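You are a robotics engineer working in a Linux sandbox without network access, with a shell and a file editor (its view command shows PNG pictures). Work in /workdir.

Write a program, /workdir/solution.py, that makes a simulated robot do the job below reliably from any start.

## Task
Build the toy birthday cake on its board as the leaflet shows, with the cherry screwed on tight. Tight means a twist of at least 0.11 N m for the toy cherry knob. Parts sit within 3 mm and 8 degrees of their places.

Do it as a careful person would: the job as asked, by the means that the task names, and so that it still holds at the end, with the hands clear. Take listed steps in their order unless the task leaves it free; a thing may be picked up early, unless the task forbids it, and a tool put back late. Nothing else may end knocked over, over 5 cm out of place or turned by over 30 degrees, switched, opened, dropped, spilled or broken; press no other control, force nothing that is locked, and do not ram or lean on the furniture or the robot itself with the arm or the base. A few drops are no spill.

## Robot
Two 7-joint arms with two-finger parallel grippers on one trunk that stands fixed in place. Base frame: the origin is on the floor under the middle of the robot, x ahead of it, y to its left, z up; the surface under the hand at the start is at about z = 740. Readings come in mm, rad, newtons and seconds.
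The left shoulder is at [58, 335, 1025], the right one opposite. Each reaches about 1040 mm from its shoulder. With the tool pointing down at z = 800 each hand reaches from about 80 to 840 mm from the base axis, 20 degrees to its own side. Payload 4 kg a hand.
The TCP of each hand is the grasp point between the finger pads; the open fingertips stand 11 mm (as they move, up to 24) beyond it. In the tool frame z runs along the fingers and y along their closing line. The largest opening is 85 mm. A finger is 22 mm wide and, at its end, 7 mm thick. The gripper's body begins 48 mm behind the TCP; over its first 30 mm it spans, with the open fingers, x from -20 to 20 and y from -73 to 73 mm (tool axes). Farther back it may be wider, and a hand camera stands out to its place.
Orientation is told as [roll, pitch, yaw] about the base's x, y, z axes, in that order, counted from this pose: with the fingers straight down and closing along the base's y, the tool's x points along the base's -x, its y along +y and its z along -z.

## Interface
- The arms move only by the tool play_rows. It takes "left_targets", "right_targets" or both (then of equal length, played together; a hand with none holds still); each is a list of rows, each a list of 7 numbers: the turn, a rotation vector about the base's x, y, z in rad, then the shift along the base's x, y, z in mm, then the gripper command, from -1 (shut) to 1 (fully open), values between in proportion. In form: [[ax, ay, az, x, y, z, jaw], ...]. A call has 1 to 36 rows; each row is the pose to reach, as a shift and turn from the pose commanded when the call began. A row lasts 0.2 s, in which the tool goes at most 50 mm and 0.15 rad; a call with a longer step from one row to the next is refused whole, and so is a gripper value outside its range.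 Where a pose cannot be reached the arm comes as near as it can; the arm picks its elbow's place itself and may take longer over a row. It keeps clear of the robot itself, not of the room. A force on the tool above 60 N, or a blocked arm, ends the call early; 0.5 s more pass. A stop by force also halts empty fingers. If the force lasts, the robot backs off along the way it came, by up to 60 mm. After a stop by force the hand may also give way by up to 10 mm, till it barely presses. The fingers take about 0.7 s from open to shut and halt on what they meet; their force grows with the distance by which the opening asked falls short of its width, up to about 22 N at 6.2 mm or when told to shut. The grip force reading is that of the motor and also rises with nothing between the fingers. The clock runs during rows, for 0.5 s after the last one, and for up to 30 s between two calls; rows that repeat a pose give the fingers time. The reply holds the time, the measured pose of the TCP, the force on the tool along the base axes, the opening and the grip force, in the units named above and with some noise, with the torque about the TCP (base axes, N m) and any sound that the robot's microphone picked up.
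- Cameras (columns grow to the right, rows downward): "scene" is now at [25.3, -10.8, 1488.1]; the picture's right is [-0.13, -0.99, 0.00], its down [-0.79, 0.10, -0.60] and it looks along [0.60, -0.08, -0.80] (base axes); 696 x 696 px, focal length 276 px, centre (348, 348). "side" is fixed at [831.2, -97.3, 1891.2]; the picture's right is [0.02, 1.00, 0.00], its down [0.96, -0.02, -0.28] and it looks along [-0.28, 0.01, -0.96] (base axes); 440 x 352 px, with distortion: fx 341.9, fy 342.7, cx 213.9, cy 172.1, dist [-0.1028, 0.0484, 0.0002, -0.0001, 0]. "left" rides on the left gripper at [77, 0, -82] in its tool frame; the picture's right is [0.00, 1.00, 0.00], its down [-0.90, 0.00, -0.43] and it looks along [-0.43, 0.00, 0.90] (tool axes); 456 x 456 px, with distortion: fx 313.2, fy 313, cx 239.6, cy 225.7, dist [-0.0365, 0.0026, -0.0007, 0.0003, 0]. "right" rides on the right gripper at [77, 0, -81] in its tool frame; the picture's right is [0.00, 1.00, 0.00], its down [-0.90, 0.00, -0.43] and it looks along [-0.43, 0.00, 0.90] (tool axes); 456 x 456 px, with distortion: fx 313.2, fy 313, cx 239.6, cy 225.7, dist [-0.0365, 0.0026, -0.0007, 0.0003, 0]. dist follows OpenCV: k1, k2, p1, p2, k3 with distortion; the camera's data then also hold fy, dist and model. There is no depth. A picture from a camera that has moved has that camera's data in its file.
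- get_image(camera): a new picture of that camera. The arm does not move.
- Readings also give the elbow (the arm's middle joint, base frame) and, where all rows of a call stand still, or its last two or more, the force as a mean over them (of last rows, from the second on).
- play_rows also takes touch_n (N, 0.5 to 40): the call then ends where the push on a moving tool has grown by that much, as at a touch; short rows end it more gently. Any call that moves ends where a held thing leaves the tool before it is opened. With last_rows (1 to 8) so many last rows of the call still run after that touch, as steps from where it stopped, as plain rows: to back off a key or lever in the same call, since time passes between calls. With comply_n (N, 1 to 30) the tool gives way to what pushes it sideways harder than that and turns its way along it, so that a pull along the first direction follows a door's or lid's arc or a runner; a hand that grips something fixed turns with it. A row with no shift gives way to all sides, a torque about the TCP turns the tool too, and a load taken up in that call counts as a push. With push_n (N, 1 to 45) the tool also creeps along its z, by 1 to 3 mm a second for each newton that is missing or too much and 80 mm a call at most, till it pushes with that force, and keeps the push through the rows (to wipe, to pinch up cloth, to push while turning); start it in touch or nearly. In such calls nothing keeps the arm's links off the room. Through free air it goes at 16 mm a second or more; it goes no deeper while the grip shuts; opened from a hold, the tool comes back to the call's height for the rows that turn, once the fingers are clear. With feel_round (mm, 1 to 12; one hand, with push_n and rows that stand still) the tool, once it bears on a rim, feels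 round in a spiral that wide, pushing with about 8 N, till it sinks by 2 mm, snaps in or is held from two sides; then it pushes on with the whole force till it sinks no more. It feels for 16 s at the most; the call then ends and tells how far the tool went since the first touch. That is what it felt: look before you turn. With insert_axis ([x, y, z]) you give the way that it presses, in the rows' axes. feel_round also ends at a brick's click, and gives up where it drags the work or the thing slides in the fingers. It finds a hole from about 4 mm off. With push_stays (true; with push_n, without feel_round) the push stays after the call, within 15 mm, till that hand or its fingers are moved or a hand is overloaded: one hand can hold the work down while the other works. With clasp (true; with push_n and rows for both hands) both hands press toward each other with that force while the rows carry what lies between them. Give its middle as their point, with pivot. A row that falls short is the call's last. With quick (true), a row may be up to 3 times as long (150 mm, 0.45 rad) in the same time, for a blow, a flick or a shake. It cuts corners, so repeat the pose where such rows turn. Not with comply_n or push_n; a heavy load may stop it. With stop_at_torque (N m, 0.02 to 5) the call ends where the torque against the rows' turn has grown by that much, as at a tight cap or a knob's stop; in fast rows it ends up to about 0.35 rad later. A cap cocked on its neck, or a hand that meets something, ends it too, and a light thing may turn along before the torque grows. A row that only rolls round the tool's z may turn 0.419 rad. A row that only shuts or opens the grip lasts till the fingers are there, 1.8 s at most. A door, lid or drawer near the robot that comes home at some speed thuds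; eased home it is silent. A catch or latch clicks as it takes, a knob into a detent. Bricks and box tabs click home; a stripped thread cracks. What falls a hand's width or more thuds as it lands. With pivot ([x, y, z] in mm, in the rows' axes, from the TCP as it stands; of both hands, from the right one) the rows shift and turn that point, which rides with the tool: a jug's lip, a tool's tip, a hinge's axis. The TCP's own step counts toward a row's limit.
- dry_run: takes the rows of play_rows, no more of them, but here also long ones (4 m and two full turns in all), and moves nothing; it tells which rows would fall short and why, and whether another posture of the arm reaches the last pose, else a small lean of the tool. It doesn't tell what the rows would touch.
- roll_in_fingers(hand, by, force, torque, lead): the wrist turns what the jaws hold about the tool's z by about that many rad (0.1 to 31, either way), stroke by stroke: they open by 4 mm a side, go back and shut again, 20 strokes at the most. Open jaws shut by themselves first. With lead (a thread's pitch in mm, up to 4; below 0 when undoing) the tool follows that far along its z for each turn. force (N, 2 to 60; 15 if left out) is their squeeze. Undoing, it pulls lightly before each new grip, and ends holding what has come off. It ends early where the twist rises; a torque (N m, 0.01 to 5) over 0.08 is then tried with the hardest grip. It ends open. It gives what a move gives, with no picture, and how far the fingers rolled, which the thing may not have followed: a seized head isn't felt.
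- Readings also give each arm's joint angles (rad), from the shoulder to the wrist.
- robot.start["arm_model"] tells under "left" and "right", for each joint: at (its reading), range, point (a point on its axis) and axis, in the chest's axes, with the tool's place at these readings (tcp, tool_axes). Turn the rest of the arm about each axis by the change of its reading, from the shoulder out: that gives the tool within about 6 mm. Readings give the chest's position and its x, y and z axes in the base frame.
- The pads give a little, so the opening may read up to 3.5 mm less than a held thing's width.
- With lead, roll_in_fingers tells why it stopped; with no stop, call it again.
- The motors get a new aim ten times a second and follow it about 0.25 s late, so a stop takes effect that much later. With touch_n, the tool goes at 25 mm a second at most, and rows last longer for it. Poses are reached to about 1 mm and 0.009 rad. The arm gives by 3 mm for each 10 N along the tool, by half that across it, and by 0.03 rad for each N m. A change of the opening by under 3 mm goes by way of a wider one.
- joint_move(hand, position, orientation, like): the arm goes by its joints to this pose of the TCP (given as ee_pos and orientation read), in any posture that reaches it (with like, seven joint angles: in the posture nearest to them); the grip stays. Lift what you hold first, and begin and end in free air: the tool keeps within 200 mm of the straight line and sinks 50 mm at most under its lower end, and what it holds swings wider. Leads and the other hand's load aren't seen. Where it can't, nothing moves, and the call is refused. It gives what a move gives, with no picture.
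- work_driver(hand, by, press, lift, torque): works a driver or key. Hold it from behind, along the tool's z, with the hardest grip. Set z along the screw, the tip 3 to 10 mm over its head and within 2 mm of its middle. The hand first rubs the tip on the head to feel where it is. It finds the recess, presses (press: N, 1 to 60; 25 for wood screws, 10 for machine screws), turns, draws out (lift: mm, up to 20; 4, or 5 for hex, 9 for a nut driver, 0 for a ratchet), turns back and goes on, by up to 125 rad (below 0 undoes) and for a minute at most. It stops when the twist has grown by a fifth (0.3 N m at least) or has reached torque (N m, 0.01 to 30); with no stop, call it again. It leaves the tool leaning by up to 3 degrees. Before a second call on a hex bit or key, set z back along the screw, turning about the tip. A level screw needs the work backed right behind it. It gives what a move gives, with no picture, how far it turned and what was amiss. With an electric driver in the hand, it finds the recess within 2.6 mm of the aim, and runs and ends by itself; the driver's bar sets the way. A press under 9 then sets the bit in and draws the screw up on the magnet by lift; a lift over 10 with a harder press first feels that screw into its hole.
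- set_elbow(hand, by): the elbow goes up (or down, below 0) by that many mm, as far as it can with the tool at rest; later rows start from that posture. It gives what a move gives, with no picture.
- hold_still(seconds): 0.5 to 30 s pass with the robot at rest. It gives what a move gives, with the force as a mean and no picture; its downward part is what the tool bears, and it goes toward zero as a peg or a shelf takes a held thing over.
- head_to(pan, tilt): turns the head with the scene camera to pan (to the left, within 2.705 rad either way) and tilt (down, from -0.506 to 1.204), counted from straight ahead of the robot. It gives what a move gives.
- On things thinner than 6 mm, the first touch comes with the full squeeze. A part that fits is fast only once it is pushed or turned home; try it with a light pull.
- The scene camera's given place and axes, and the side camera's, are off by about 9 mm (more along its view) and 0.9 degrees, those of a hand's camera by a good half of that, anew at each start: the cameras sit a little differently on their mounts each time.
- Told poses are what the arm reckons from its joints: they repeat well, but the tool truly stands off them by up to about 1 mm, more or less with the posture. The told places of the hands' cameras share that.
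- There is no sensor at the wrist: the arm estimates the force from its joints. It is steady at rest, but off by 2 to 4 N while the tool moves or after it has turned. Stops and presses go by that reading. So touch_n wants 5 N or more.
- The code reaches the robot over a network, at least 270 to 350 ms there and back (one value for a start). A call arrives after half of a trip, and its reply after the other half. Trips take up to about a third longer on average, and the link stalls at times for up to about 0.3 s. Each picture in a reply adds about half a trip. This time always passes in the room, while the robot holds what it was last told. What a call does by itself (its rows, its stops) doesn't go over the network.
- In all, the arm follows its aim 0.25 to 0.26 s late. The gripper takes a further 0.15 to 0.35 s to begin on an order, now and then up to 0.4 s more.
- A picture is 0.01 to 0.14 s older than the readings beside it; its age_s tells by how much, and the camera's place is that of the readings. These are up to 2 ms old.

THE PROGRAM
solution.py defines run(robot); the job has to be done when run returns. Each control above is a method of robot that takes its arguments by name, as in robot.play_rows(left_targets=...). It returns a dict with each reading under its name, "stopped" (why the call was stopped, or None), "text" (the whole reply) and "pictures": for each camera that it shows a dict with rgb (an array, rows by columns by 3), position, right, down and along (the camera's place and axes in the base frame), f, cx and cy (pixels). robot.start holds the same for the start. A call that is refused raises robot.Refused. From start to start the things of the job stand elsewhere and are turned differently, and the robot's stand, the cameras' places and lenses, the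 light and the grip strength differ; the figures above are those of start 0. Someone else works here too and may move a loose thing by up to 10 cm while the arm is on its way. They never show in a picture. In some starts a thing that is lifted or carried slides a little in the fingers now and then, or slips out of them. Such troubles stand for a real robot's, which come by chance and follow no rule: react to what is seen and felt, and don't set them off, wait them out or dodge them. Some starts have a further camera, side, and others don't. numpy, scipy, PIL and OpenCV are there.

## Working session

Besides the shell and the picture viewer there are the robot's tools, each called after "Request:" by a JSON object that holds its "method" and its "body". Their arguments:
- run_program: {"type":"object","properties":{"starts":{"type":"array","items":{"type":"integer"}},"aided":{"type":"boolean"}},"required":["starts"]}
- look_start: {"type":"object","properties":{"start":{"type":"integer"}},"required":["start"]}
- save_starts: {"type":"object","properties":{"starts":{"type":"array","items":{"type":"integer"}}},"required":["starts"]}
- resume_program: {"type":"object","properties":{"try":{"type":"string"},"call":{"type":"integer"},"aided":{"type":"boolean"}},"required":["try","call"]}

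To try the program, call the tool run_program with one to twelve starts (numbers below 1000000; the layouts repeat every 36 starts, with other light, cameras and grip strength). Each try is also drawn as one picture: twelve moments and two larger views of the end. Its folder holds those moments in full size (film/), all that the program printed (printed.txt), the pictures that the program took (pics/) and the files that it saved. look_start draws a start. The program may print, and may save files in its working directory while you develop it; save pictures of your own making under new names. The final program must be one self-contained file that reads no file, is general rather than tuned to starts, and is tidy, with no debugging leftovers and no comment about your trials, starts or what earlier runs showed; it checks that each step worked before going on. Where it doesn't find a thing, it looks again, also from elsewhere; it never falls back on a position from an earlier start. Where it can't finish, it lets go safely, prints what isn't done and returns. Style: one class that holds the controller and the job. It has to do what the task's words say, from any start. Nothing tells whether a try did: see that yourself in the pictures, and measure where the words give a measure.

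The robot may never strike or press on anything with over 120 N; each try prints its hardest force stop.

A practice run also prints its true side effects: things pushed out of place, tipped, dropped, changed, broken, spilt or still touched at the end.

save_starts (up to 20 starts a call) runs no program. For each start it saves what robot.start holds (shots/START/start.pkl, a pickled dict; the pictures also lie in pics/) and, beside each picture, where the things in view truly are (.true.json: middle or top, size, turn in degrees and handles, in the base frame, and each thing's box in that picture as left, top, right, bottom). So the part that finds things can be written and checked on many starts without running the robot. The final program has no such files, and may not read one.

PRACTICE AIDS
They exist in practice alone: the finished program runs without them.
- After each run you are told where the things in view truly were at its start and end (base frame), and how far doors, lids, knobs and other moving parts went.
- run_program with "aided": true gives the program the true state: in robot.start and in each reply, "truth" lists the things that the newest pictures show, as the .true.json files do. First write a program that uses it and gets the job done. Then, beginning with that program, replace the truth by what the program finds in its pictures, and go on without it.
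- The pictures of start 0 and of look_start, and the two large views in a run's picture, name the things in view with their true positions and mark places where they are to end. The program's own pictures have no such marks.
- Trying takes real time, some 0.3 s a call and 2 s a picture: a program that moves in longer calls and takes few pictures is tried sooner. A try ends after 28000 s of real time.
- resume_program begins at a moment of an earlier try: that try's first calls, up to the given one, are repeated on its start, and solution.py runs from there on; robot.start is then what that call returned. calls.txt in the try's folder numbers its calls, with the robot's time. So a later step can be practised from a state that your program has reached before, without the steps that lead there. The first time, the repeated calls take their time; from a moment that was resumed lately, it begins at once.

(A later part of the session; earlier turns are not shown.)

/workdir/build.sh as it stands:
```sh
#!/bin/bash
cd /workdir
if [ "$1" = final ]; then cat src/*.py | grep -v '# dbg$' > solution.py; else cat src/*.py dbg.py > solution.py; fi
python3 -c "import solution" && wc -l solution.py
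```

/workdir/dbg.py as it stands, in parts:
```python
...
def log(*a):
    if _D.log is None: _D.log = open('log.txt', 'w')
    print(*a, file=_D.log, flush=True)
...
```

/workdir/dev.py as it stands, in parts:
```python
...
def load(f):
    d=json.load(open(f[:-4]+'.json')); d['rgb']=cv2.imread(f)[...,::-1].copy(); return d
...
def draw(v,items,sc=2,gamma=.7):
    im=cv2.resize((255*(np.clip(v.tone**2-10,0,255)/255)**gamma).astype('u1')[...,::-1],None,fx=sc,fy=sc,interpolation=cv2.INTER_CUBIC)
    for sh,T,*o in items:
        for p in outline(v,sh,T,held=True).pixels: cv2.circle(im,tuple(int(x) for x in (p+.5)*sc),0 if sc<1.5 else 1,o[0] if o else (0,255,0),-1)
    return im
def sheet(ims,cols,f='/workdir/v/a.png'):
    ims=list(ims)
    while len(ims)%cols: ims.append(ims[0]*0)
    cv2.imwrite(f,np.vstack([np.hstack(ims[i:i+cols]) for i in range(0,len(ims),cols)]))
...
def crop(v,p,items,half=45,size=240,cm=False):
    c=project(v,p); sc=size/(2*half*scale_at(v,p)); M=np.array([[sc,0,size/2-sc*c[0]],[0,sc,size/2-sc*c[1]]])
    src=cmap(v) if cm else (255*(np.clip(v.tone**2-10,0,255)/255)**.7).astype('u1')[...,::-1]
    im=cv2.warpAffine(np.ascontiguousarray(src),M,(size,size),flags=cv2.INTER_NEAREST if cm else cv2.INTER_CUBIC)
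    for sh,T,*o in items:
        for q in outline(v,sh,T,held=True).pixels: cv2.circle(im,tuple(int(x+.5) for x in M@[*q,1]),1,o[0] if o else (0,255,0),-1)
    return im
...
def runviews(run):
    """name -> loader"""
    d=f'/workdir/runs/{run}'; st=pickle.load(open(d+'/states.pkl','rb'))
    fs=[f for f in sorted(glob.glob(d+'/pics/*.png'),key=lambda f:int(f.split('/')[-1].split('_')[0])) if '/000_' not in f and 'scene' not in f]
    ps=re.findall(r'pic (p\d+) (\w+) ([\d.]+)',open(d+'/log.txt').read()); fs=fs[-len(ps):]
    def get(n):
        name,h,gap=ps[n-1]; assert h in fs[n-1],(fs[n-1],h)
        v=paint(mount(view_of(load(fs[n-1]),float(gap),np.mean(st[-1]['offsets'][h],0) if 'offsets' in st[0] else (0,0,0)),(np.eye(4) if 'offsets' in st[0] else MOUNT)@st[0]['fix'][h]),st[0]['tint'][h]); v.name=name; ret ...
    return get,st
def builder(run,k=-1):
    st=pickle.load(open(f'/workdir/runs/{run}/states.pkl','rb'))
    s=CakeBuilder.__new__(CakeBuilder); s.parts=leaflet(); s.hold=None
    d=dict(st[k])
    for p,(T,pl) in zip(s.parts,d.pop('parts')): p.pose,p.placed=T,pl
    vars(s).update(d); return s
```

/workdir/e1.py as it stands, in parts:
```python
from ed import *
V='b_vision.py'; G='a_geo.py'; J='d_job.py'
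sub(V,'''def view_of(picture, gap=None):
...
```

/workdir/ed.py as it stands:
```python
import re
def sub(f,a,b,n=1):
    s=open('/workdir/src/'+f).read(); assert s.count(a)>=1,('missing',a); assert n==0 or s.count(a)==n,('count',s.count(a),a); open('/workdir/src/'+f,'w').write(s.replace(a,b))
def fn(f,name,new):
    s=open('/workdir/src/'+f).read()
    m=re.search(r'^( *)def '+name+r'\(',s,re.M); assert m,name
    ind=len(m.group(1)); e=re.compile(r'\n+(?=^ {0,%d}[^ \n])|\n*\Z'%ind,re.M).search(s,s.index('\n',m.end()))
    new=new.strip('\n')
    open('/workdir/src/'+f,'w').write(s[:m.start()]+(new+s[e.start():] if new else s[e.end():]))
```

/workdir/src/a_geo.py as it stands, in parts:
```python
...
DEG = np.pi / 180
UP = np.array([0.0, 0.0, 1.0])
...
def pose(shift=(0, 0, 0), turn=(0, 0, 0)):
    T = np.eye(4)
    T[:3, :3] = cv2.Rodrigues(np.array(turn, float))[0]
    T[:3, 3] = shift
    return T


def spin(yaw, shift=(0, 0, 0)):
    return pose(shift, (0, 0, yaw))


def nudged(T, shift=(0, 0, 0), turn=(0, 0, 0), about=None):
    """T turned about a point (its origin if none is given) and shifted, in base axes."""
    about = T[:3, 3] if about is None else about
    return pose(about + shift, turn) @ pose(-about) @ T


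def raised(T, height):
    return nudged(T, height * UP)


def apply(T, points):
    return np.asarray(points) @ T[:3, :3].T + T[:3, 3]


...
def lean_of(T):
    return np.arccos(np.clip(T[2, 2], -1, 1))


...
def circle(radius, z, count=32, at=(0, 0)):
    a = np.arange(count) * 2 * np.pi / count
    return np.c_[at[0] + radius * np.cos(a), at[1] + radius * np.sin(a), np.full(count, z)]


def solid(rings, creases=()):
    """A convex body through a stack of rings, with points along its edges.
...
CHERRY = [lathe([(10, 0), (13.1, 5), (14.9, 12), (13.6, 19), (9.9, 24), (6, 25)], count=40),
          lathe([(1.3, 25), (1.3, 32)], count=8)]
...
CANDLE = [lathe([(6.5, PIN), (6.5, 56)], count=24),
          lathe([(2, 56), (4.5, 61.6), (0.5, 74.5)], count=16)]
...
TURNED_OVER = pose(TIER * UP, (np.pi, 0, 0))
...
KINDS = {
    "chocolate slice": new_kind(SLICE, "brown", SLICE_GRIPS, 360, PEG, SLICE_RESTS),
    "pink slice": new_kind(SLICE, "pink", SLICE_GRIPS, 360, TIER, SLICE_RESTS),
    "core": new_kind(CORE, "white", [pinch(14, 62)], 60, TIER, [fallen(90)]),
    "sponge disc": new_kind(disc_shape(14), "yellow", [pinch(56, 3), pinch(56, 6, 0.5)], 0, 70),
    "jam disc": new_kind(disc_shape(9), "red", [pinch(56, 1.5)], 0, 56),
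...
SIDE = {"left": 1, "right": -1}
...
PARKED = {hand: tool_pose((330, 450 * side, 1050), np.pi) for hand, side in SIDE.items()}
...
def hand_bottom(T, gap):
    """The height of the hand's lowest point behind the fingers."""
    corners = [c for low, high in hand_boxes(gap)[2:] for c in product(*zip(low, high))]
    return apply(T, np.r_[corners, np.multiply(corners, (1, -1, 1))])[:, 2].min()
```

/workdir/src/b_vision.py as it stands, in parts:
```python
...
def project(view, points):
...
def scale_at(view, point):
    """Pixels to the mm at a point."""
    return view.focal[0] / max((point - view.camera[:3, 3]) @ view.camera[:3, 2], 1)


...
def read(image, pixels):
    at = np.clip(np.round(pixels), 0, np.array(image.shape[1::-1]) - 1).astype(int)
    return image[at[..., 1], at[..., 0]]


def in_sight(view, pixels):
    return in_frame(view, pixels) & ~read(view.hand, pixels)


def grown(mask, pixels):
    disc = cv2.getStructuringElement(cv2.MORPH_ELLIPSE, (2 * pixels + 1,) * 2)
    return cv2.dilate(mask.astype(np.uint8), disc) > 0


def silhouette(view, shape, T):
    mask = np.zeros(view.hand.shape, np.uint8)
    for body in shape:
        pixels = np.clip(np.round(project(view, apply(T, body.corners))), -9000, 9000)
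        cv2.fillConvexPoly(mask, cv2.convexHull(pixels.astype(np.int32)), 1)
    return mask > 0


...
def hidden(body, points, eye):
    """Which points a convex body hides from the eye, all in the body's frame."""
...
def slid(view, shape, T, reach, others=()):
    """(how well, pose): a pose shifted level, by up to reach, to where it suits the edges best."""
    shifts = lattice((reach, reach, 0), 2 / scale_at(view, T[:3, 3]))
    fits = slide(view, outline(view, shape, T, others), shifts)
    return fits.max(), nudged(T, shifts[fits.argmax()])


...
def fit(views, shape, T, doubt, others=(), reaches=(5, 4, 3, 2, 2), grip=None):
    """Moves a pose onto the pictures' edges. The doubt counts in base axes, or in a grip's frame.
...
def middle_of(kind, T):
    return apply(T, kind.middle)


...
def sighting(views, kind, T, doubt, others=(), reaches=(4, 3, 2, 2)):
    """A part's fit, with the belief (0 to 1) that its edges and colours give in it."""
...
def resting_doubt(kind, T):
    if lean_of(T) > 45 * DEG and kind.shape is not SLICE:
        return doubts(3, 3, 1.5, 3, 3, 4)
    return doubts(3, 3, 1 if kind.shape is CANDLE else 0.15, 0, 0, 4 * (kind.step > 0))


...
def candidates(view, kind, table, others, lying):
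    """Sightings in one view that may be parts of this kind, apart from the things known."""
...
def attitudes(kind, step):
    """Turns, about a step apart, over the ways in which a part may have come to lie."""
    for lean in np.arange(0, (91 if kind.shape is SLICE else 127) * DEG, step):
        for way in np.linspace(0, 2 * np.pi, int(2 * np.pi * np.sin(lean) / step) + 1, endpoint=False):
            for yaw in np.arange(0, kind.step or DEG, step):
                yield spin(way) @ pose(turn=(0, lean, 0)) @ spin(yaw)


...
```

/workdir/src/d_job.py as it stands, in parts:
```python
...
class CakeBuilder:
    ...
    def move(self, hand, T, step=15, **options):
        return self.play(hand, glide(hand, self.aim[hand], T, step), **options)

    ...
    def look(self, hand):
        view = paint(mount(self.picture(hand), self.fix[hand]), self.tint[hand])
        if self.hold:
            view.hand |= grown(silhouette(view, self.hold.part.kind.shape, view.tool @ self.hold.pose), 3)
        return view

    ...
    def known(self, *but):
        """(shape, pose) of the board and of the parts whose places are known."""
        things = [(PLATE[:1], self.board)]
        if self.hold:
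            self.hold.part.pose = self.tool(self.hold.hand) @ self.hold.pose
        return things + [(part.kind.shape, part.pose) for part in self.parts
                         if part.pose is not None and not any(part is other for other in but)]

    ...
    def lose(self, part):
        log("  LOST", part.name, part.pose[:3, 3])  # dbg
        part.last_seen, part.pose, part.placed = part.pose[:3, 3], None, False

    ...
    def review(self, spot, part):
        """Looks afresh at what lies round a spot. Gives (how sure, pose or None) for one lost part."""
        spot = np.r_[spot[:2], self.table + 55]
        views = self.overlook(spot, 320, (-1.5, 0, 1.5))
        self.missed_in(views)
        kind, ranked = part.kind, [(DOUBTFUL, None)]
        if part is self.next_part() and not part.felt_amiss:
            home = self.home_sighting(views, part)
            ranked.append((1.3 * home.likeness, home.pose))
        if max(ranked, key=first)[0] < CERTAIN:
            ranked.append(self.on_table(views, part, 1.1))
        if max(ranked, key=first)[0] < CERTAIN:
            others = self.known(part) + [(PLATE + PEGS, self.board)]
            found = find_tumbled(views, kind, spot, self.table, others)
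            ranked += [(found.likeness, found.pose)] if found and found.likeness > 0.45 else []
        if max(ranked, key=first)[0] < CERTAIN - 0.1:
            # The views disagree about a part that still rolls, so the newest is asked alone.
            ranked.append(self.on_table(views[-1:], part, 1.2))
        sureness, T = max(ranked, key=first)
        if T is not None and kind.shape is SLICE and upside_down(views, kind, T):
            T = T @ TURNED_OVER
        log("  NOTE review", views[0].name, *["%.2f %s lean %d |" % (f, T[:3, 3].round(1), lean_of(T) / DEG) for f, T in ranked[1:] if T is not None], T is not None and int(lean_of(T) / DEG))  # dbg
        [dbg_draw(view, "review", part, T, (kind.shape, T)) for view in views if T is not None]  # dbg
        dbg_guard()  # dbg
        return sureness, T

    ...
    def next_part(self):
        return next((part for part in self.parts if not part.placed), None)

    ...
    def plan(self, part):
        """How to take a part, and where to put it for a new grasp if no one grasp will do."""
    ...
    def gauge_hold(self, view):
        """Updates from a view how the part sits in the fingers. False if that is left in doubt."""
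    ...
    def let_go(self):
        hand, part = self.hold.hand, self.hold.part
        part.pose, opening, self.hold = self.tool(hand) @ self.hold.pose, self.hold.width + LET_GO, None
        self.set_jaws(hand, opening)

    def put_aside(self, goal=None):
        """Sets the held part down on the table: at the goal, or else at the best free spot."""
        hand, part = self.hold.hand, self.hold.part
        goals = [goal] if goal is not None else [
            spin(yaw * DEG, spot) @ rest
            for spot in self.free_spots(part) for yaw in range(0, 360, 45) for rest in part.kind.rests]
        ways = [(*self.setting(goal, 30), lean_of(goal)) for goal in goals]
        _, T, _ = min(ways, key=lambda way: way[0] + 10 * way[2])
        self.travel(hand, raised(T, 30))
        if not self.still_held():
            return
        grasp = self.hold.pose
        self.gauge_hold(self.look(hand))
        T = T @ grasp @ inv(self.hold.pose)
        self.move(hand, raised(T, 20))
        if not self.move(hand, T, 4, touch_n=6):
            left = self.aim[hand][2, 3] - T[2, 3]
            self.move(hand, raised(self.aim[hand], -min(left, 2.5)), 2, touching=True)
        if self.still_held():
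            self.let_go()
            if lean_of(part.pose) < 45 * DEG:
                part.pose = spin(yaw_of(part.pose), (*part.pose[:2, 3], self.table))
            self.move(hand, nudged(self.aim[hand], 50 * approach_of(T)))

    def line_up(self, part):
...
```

View /workdir/v/a.png

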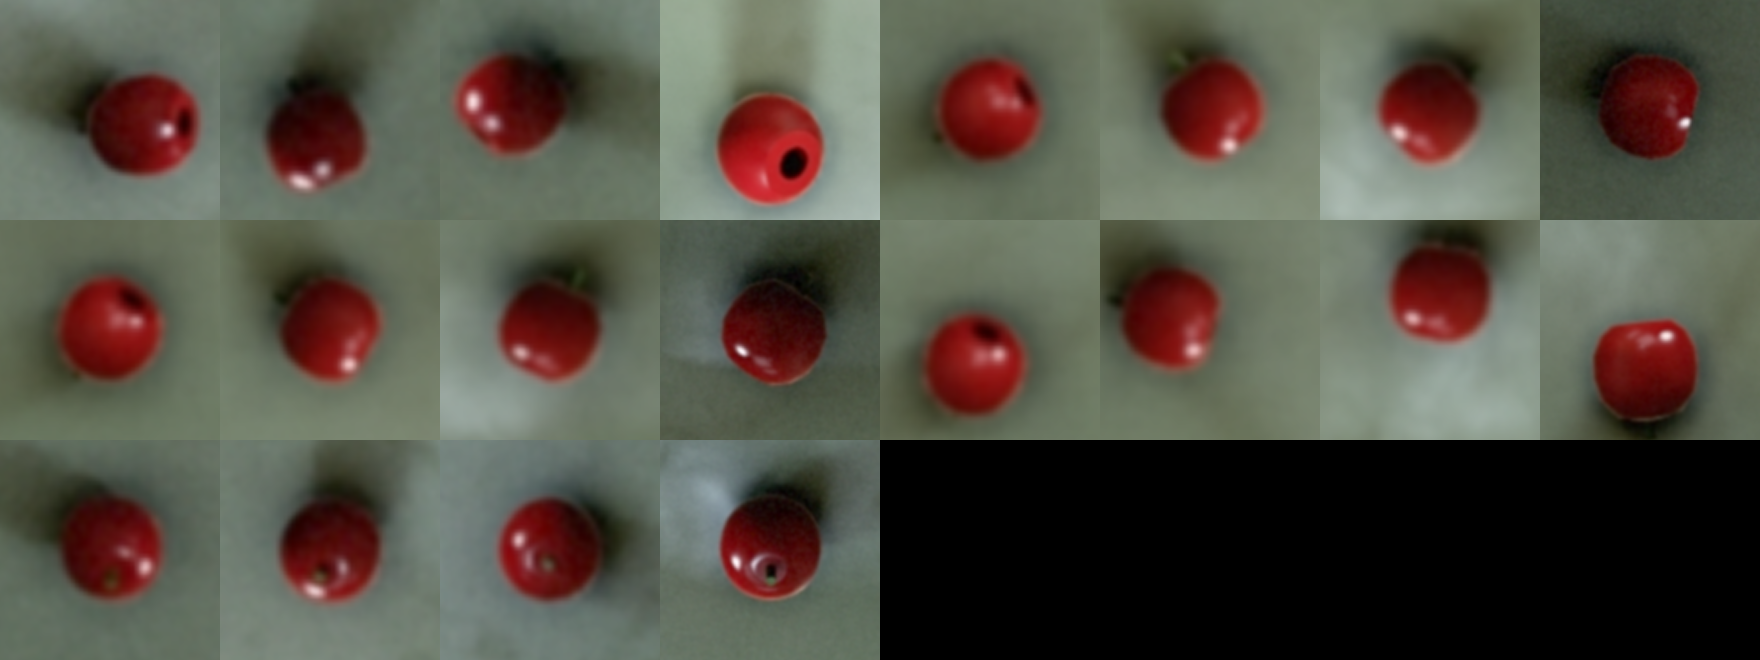

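```bash
cd /workdir && cp -r src old/src_028 && cat >> src/b_vision.py <<'E'


def stem_turned(views, kind, T):
    """The cherry's pose, turned about its middle so that its stem and its hole lie on its dark spots."""
    ways = [nudged(way, middle_of(kind, T - way)) for way in attitudes(kind, 11 * DEG)
            if not 0 < lean_of(way) < 60 * DEG]
    fits, marks = np.zeros(len(ways)), np.outer((-0.3, 27, 30.5), UP)
    for view in views:
        size = round(11 * scale_at(view, T[:3, 3]))
        dark = ndimage.maximum_filter(ndimage.black_tophat(np.log(view.rgb[..., 0] + 8), size), size // 4)
        inside = ~grown(~silhouette(view, kind.shape[:1], T) | view.hand, size // 6)
        for k, way in enumerate(ways):
            pixels = project(view, apply(way, marks))
            shown = read(inside, pixels) & ~hidden(kind.shape[0], marks, apply(inv(way), view.camera[:3, 3]))
            fits[k] += (np.minimum(read(dark, pixels), 0.8) - 0.2) * shown @ (1, 0.5, 0.5)
            fits[k] += slid(view, kind.shape, way, 2)[0] / 100
    stem_turned.last = fits, ways  # dbg
    return ways[fits.argmax()]
E
cat > t4.py <<'E'
from dev import *
get,st=runviews('028_start83')
fits=pickle.load(open('runs/028_start83/fits.pkl','rb'))
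kind=KINDS['cherry']; ims=[]
for n0 in(58,64,68,79,85):
    T=[f for f in fits if f[0]==n0+3][0][3]
    vs=[get(n0+i) for i in range(4)]
    for some in (vs[:3],vs[3:]):
        t=time.time(); A=stem_turned(some,kind,T); f,w=stem_turned.last
        print(n0,len(some),'lean %d yaw %d'%(lean_of(A)/DEG,np.arctan2(A[1,2],A[0,2])/DEG),'best %.2f upright %.2f lying %.2f'%(f.max(),f[0],f[1:].max()),'was lean %d yaw %d'%(lean_of(T)/DEG,np.arctan2(T[1,2],T[0,2])/DEG),'%.1fs'%(time.time()-t))
        B=fit(some,kind.shape,A,resting_doubt(kind,A)); print('    sup %.2f'%B.support,'lean %d yaw %d'%(lean_of(B.pose)/DEG,np.arctan2(B.pose[1,2],B.pose[0,2])/DEG))
        ims+=[crop(v,middle_of(kind,T),[(kind.shape+[solid([circle(4,0,16)[::-1]],[0])],B.pose)],half=32,size=220) for v in some]
sheet(ims,8)
E
OMP_NUM_THREADS=1 python3 t4.py
```

```text
58 3 lean 99 yaw -120 best 4.13 upright 3.04 lying 4.13 was lean 111 yaw -172 0.4s
    sup 0.67 lean 98 yaw -120
58 1 lean 121 yaw 49 best 2.31 upright 1.44 lying 2.31 was lean 111 yaw -172 0.1s
    sup 0.76 lean 122 yaw 50
64 3 lean 99 yaw 10 best 4.17 upright 3.16 lying 4.17 was lean 0 yaw -27 0.4s
    sup 0.66 lean 98 yaw 11
64 1 lean 121 yaw -136 best 1.12 upright 0.67 lying 1.12 was lean 0 yaw -27 0.1s
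    sup 0.68 lean 120 yaw -138
68 3 lean 99 yaw 43 best 4.65 upright 3.25 lying 4.65 was lean 0 yaw -105 0.4s
    sup 0.70 lean 99 yaw 44
68 1 lean 76 yaw -146 best 1.49 upright 0.89 lying 1.49 was lean 0 yaw -105 0.1s
    sup 0.84 lean 80 yaw -145
79 3 lean 110 yaw 46 best 4.32 upright 3.26 lying 4.32 was lean 111 yaw 46 0.4s
    sup 0.67 lean 110 yaw 48
79 1 lean 88 yaw -120 best 1.76 upright 0.98 lying 1.76 was lean 111 yaw 46 0.1s
    sup 0.69 lean 89 yaw -123
85 3 lean 0 yaw 0 best 4.20 upright 4.20 lying 4.15 was lean 0 yaw -157 0.4s
    sup 0.85 lean 0 yaw -155
85 1 lean 0 yaw 0 best 1.97 upright 1.97 lying 1.73 was lean 0 yaw -157 0.1s
    sup 0.90 lean 0 yaw -66
```

View /workdir/v/a.png

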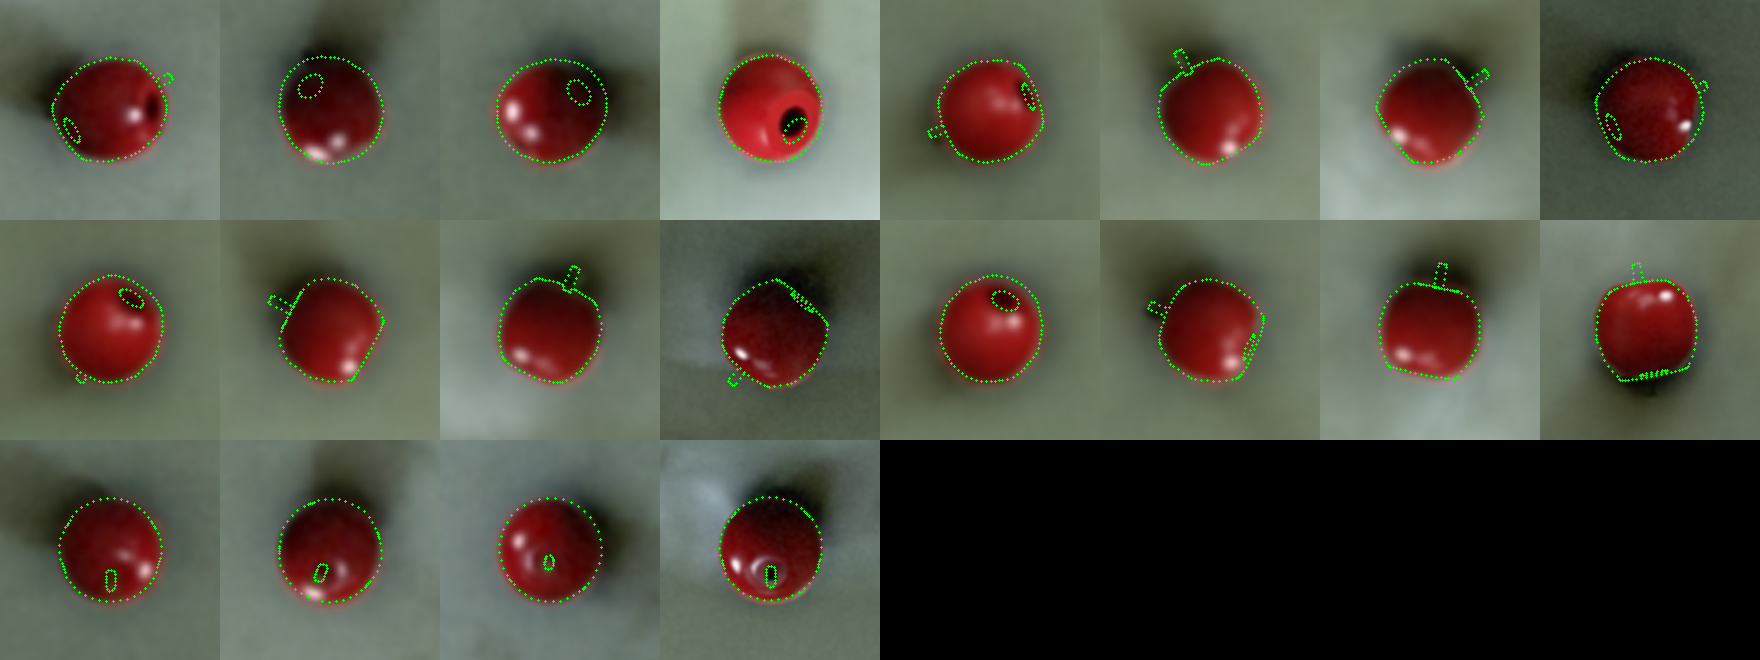

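```bash
cd /workdir && python3 - <<'E'
from ed import *
fn('b_vision.py','stem_turned','''def stem_turned(views, kind, T):
    """The cherry's pose, turned about its middle so that its stem and its hole lie on its dark spots."""
    ways = [nudged(way, middle_of(kind, T - way)) for way in attitudes(kind, 11 * DEG)
            if not 0 < lean_of(way) < 60 * DEG]
    fits, marks = np.zeros(len(ways)), np.outer((-0.3, 27, 30.5), UP)
    for view, (k, way) in product(views, enumerate(ways)):
        shown = ~hidden(kind.shape[0], marks, apply(inv(way), view.camera[:3, 3]))
        pixels, scale = project(view, apply(way, marks)), scale_at(view, T[:3, 3])
        spot, ring = (read(view.rgb[..., 0], pixels[:, None] + circle(radius * scale, 0)[:, :2]).min(1) + 8
                      for radius in (1, 6))
        fits[k] += (np.clip(1 - spot / ring, 0, 0.6) - 0.05) * shown * in_sight(view, pixels) @ (2, 1, 1)
        fits[k] += slid(view, kind.shape, way, 2)[0] / 100
    stem_turned.last = fits, ways  # dbg
    return ways[fits.argmax()]
''')
E
tail -20 src/b_vision.py; OMP_NUM_THREADS=1 python3 t4.py
```

```text
        shown = (facing * scale_at(view, middle_of(kind, T)) > 0.5) & in_frame(view, project(view, points))
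        lead += sign * read(image, project(view, apply(way, marks[shown]))).sum()
    upside_down.last = np.round(lead, 1)  # dbg
    return lead < 0


def stem_turned(views, kind, T):
    """The cherry's pose, turned about its middle so that its stem and its hole lie on its dark spots."""
    ways = [nudged(way, middle_of(kind, T - way)) for way in attitudes(kind, 11 * DEG)
            if not 0 < lean_of(way) < 60 * DEG]
    fits, marks = np.zeros(len(ways)), np.outer((-0.3, 27, 30.5), UP)
    for view, (k, way) in product(views, enumerate(ways)):
        shown = ~hidden(kind.shape[0], marks, apply(inv(way), view.camera[:3, 3]))
        pixels, scale = project(view, apply(way, marks)), scale_at(view, T[:3, 3])
        spot, ring = (read(view.rgb[..., 0], pixels[:, None] + circle(radius * scale, 0)[:, :2]).min(1) + 8
                      for radius in (1, 6))
        fits[k] += (np.clip(1 - spot / ring, 0, 0.6) - 0.05) * shown * in_sight(view, pixels) @ (2, 1, 1)
        fits[k] += slid(view, kind.shape, way, 2)[0] / 100
    stem_turned.last = fits, ways  # dbg
    return ways[fits.argmax()]
58 3 lean 121 yaw 49 best 4.78 upright 3.05 lying 4.78 was lean 111 yaw -172 0.4s
    sup 0.74 lean 121 yaw 52
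58 1 lean 121 yaw -111 best 1.71 upright 1.54 lying 1.71 was lean 111 yaw -172 0.1s
    sup 0.85 lean 120 yaw -113
64 3 lean 121 yaw 24 best 4.19 upright 3.46 lying 4.19 was lean 0 yaw -27 0.4s
    sup 0.65 lean 121 yaw 22
64 1 lean 121 yaw 12 best 0.95 upright 0.76 lying 0.95 was lean 0 yaw -27 0.1s
    sup 0.70 lean 120 yaw 10
68 3 lean 110 yaw 46 best 4.72 upright 3.55 lying 4.72 was lean 0 yaw -105 0.4s
    sup 0.71 lean 108 yaw 44
68 1 lean 99 yaw 43 best 1.22 upright 0.93 lying 1.22 was lean 0 yaw -105 0.1s
    sup 0.81 lean 98 yaw 45
79 3 lean 99 yaw 43 best 4.85 upright 3.56 lying 4.85 was lean 111 yaw 46 0.4s
    sup 0.66 lean 99 yaw 48
79 1 lean 121 yaw 37 best 1.24 upright 1.07 lying 1.24 was lean 111 yaw 46 0.2s
    sup 0.60 lean 119 yaw 39
85 3 lean 0 yaw 0 best 4.09 upright 4.09 lying 3.25 was lean 0 yaw -157 0.4s
    sup 0.85 lean 0 yaw -155
85 1 lean 0 yaw 0 best 2.47 upright 2.47 lying 1.37 was lean 0 yaw -157 0.2s
    sup 0.90 lean 0 yaw -66
```

View /workdir/v/a.png

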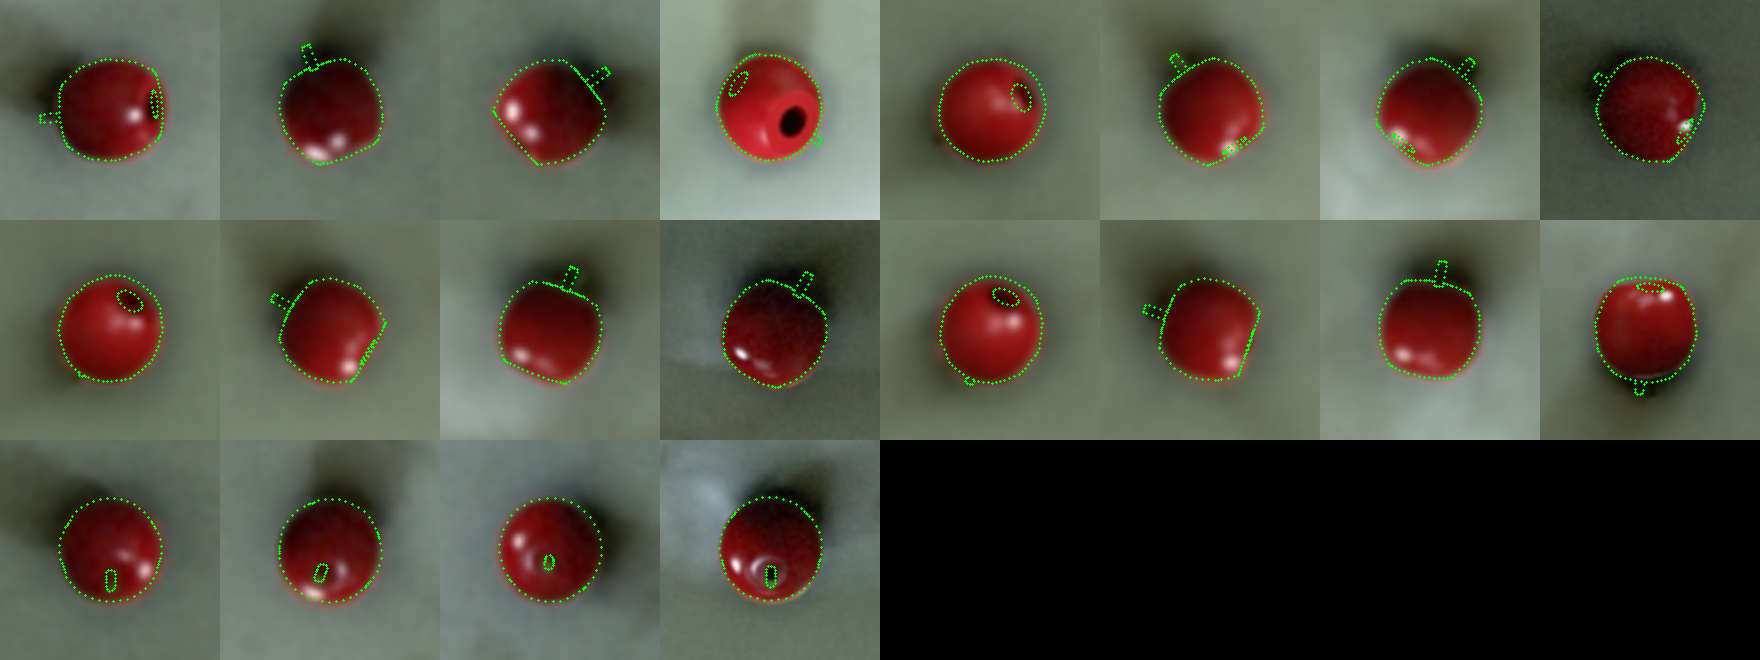

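```bash
cd /workdir && python3 - <<'E'
from ed import *
fn('b_vision.py','stem_turned','''def stem_turned(views, kind, T):
    """The cherry's pose, turned on the spot so that its hole and its stem lie on dark spots."""
    floor, marks = apply(T, kind.cloud)[:, 2].min(), np.outer((-0.3, 27, 30.5), UP)
    ways = [spin(yaw * DEG) @ kind.rests[1] for yaw in range(0, 360, 6)] + kind.rests[:1]
    ways = [nudged(way, (*middle_of(kind, T - way)[:2], floor)) for way in ways]
    fits = np.zeros(len(ways))
    for view, (k, way) in product(views, enumerate(ways)):
        pixels, scale = project(view, apply(way, marks)), scale_at(view, T[:3, 3])
        shown = in_sight(view, pixels) & ~hidden(kind.shape[0], marks, apply(inv(way), view.camera[:3, 3]))
        spot, ring = (read(view.rgb[..., 0], pixels[:, None] + circle(radius * scale, 0)[:, :2]).min(1) + 8
                      for radius in (1, 6))
        fits[k] += (np.clip(1 - spot / ring, 0, 0.6) - 0.05) * shown @ (2, 1, 1)
        fits[k] += slid(view, kind.shape, way, 2)[0] / 100
    stem_turned.last = fits  # dbg
    return ways[fits.argmax()]
''')
E
cat > t4.py <<'E'
from dev import *
kind=KINDS['cherry']; ims=[]
def rep(tag,some,T):
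    A=stem_turned(some,kind,T); f=stem_turned.last
    print(tag,len(some),'lean %d yaw %d'%(lean_of(A)/DEG,np.arctan2(A[1,2],A[0,2])/DEG),'upright %.2f lying %.2f'%(f[-1],f[:-1].max()),'was lean %d yaw %d'%(lean_of(T)/DEG,np.arctan2(T[1,2],T[0,2])/DEG), [int(in_sight(v,project(v,middle_of(kind,T)))) for v in some])
    return A
get,st=runviews('028_start83')
fits=pickle.load(open('runs/028_start83/fits.pkl','rb'))
for n0 in(58,64,68,79,85):
    T=[f for f in fits if f[0]==n0+3][0][3]
    rep(n0,[get(n0+i) for i in range(3)],T)
for d in sorted(glob.glob('runs/02[4678]*')):
    run=d[5:]; L=open(d+'/log.txt').read(); L=L.split('===== cherry')[0]
    ns=[int(x) for x in re.findall(r'NOTE review p(\d+)',L)]
    if not ns: continue
    get,st=runviews(run); T=st[0]['parts'][12][0]
    if T is None: continue
    for n0 in ns:
        vs=[get(n0+i) for i in range(3)]
        if sum(in_sight(v,project(v,middle_of(kind,T))) for v in vs)>=2:
            F=sighting(vs,kind,T,resting_doubt(kind,T))
            if F.belief>.4: rep('%s %d %.2f'%(run,n0,F.belief),vs,F.pose)
E
OMP_NUM_THREADS=1 python3 t4.py
```

```text
58 3 lean 110 yaw 54 upright 2.90 lying 4.38 was lean 111 yaw -172 [1, 1, 1]
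64 3 lean 110 yaw 29 upright 3.46 lying 3.93 was lean 0 yaw -27 [1, 1, 1]
68 3 lean 110 yaw 48 upright 3.55 lying 4.79 was lean 0 yaw -105 [1, 1, 1]
79 3 lean 110 yaw 48 upright 3.41 lying 4.89 was lean 111 yaw 46 [1, 1, 1]
85 3 lean 0 yaw 0 upright 4.09 lying 3.16 was lean 0 yaw -157 [1, 1, 1]
024_start18 38 0.65 3 lean 0 yaw 0 upright 4.15 lying 3.43 was lean 0 yaw 39 [1, 1, 1]
026_start55 52 0.48 3 lean 0 yaw 0 upright 3.55 lying 3.14 was lean 0 yaw 31 [1, 1, 1]
027_start65 29 0.78 3 lean 0 yaw 0 upright 3.02 lying 2.42 was lean 0 yaw 77 [1, 0, 1]
027_start66 30 0.84 3 lean 0 yaw 0 upright 5.11 lying 3.94 was lean 0 yaw 77 [1, 1, 1]
027_start69 29 0.82 3 lean 0 yaw 0 upright 3.48 lying 2.45 was lean 0 yaw -19 [0, 1, 1]
028_start74 36 0.73 3 lean 0 yaw 0 upright 3.14 lying 2.55 was lean 0 yaw 22 [0, 1, 1]
028_start79 55 0.79 3 lean 0 yaw 0 upright 4.79 lying 3.70 was lean 0 yaw 105 [1, 1, 1]
028_start80 50 0.78 3 lean 0 yaw 0 upright 4.57 lying 3.74 was lean 0 yaw 133 [1, 1, 1]
028_start80 60 0.77 3 lean 0 yaw 0 upright 3.11 lying 2.45 was lean 0 yaw 93 [1, 0, 1]
028_start82 30 0.56 3 lean 0 yaw 0 upright 3.99 lying 3.14 was lean 0 yaw -160 [1, 1, 1]
```

```bash
cd /workdir && python3 - <<'E'
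from ed import *
sub('d_job.py','''            T = T @ TURNED_OVER
        log("  NOTE review"''','''            T = T @ TURNED_OVER
        if T is not None and kind.shape is CHERRY:
            T = stem_turned(views, kind, T)
        log("  NOTE review"''',1)
sub('d_job.py','''        grasp = self.hold.pose
        self.gauge_hold(self.look(hand))
        T = T @ grasp @ inv(self.hold.pose)
        self.move(hand, raised(T, 20))
''','''        if part.kind.shape is not CHERRY:
            goal = T @ self.hold.pose
            self.gauge_hold(self.look(hand))
            if hand_bottom(goal @ inv(self.hold.pose), self.hold.width) > self.table + 3:
                T = goal @ inv(self.hold.pose)
        self.move(hand, raised(T, 20))
''',1)
sub('d_job.py','''            self.let_go()
            if lean_of(part.pose) < 45 * DEG:
''','''            self.let_go()
            if part.kind.shape is CHERRY:
                self.lose(part)
            elif lean_of(part.pose) < 45 * DEG:
''',1)
E
./build.sh
cat > t2.py <<'E'
from dev import *
import dev
for n in('dbg_draw','dbg_guard','dbg_state'): setattr(dev,n,lambda *a:None)
dev.log=print
ims=[]
for n in (74,75,78,79,82,84):
    run='028_start%d'%n; get,st=runviews(run); N=open(f'runs/{run}/log.txt').read().count(' pic p')
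    s=builder(run,-1); part=s.next_part(); s.lose(part)
    spot=np.array([float(x) for x in re.findall(r'LOST [a-z ]+\[(.*)\]',open(f'runs/{run}/log.txt').read())[-1].split()])
    vs=[get(N-2+i) for i in range(3)]
    s.overlook=lambda *a:vs
    t=time.time(); r=s.review(spot,part); print(n,part.name,'->',r[0],time.time()-t)
    ims+=[cv2.resize(draw(v,[(part.kind.shape,r[1])] if r[1] is not None else [],sc=2),(400,400),interpolation=cv2.INTER_AREA) for v in vs[1:]]
    if r[1] is not None:
        part.pose=r[1]; s.aim={h:PARKED[h] for h in SIDE}
        try: s.plan(part)
        except RuntimeError as e: print(e)
sheet(ims,4)
E
OMP_NUM_THREADS=1 python3 t2.py
```

```text
1859 solution.py
  LOST sponge disc [ 607.59 -273.51  738.71]
  found sponge disc NONE
  NOTE review p56 0.23 [620.1 -51.  836.5] lean 0 | 0.85 [ 617.4 -121.6  805.2] lean 0 | 0
74 sponge disc -> 0.8457990721520727 4.680483102798462
  plan 0.0 (direct 0.0) ('right', 0) 0 [ 617.37 -121.58  805.21] pick 0.0 
  LOST candle [731.22 427.23 745.7 ]
  found candle NONE
  found candle 0.35 1 [694.41 199.54 745.82] 0
  NOTE review p138 0.00 [665.4  24.1 791.5] lean 0 | 0.42 [694.4 199.5 745.8] lean 0 | 0
75 candle -> 0.42077241210298455 4.468857049942017
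  plan 0.2 (direct 0.2) ('left', 0) 0 [694.41 199.54 745.82] pick 0.0 
  LOST jam disc [ 695.63 -314.82  740.15]
  found jam disc NONE
  NOTE review p42 0.17 [620.8  48.7 820.1] lean 0 | 0.76 [ 672.5 -202.4  748.9] lean 18 | 18
78 jam disc -> 0.757618573717582 2.9876344203948975
  plan 0.2 (direct 0.2) ('right', 0) -7 [ 672.47 -202.35  748.89] pick 0.2 
  LOST berry [849.53 261.   740.19]
  found berry NONE
  NOTE review p74 0.03 [ 619.8 -152.1  792.2] lean 0 | 0.71 [585.2 -11.4 769.4] lean 3 | 3
79 berry -> 0.7132398339148895 3.5840201377868652
  plan 0.9 (direct 0.9) ('right', 0) 0 [585.19 -11.4  769.43] pick 0.4 
  LOST cherry [ 507.82 -224.52  740.69]
  found cherry NONE
  found cherry NONE
  NOTE review p64 0.16 [620.9 -50.  869.3] lean 0 | False
82 cherry -> 0.3 4.626874923706055
  LOST cherry [ 405.16 -387.94  740.04]
  found cherry NONE
  NOTE review p56 0.20 [620.4 -49.9 870.8] lean 0 | 0.82 [596.8 -88.6 823.8] lean 122 | 0
84 cherry -> 0.8196033450712708 2.4888243675231934
  plan 4.6 (direct 4.6) ('right', 0) 0 [590.62 -97.11 802.08] pick 4.6 
```

View /workdir/v/a.png

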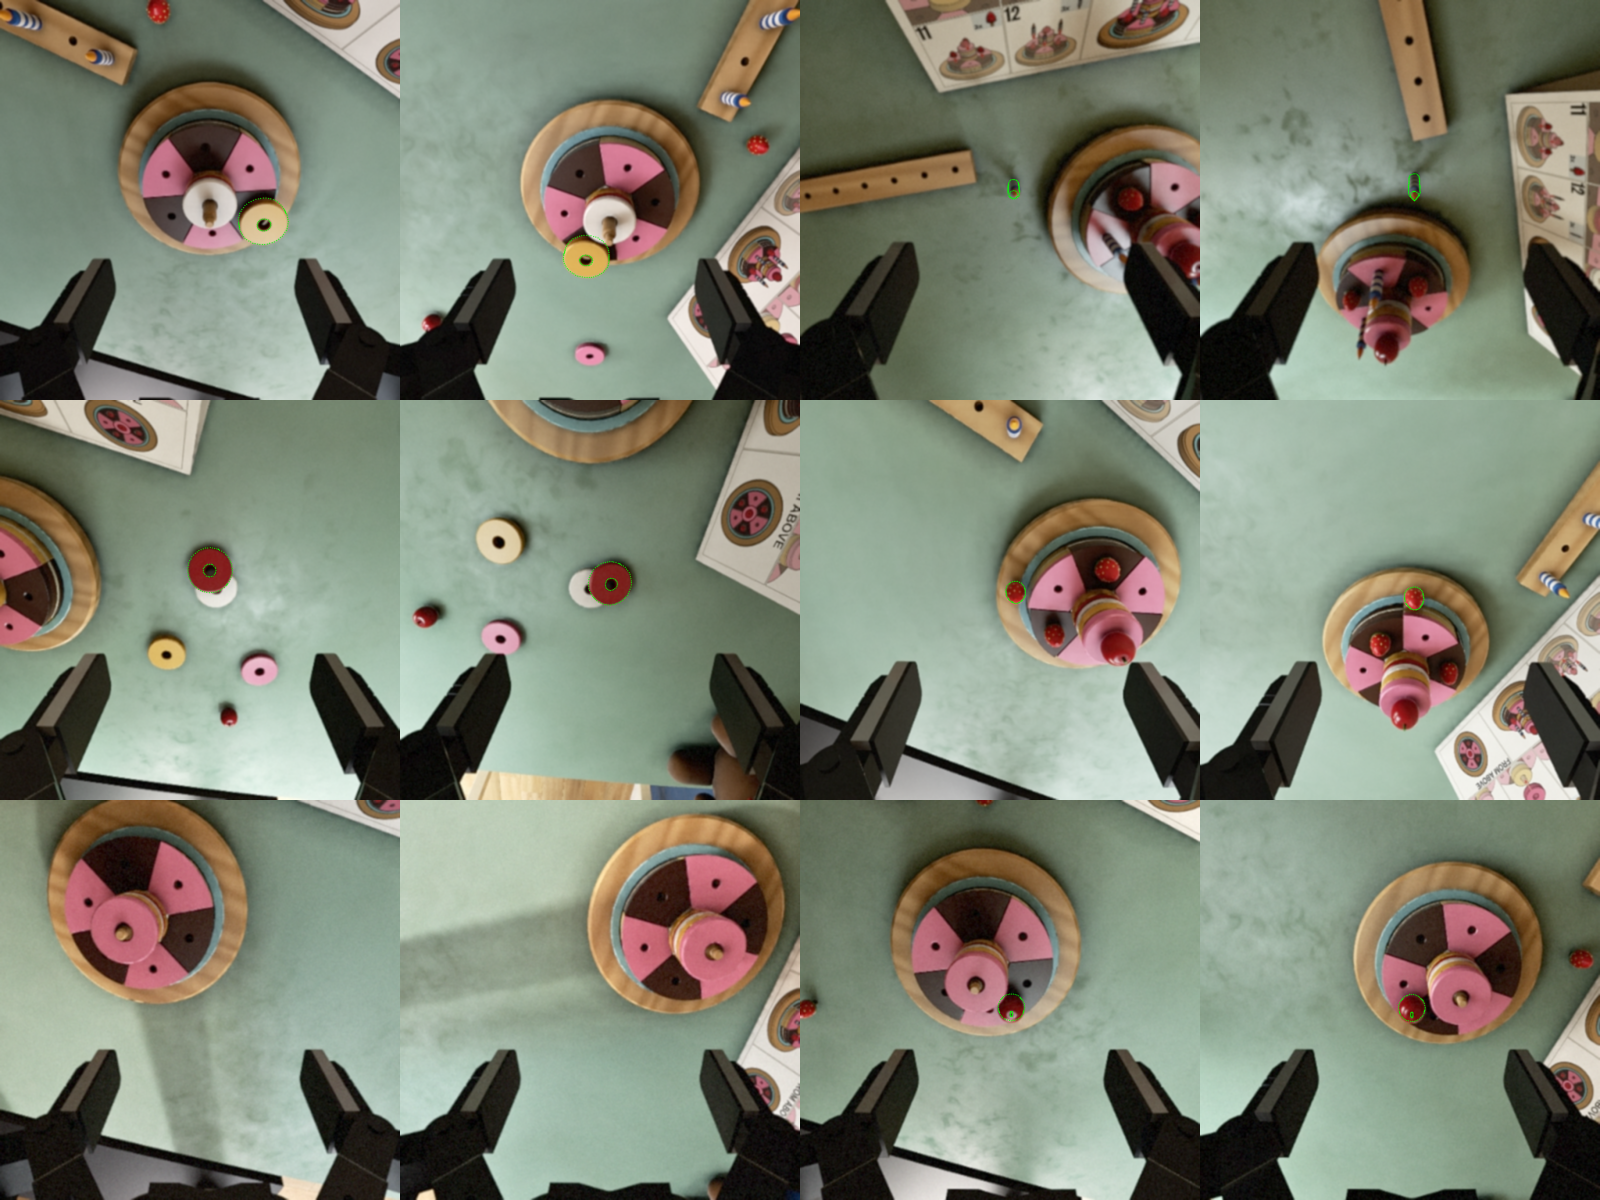

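```bash
cd /workdir && cat > t5.py <<'E'
from dev import *
ims=[]
run='028_start75'; get,st=runviews(run); N=open(f'runs/{run}/log.txt').read().count(' pic p')
s=builder(run,-1); part=s.next_part(); part.pose=None; kind=part.kind
vs=[get(N-2+i) for i in range(3)]
for z in (0,6):
    T=pose((694,197,s.table+z)); F=sighting(vs,kind,T,resting_doubt(kind,T),s.known())
    print(z,F.pose[:3,3],F.support,F.empty,F.likeness,F.belief)
    if z==0: ims+=[crop(v,middle_of(kind,T),[(CANDLE,F.pose)] if cm else [],half=40,size=260,cm=cm) for cm in (0,) for v in vs]
for v in vs:
    print([(f.pose[:3,3],round(f.belief,2),int(lean_of(f.pose)/DEG)) for f in candidates(v,kind,s.table,s.known(),True)])
    v.colours={k:m>0.5 for k,m in v.colours.items()}
    ims.append(crop(v,np.array((694,197,775)),[(CANDLE,pose((694,197,s.table)))],half=40,size=260,cm=1))
run='028_start84'; get,st=runviews(run); N=open(f'runs/{run}/log.txt').read().count(' pic p')
ims+=[crop(get(N-2+i),np.array((590.6,-97,818)),[],half=32,size=260) for i in range(3)]
sheet(ims,6)
E
OMP_NUM_THREADS=1 python3 t5.py
```

```text
0 [694.14 197.14 739.66] 0.5683770857254125 0.2262819645576761 0.3638091533683775 0.3638091533683775
6 [694.11 197.26 744.73] 0.45927969342260916 0.18599114596939834 0.307823507664791 0.307823507664791
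[(array([693.78, 194.36, 745.72]), np.float64(0.68), 0), (array([691.81, 181.54, 746.38]), np.float64(0.23), 89), (array([853.19,  13.54, 746.19]), np.float64(0.23), 90)]
[]
[(array([694.48, 199.7 , 745.79]), np.float64(0.36), 0)]
```

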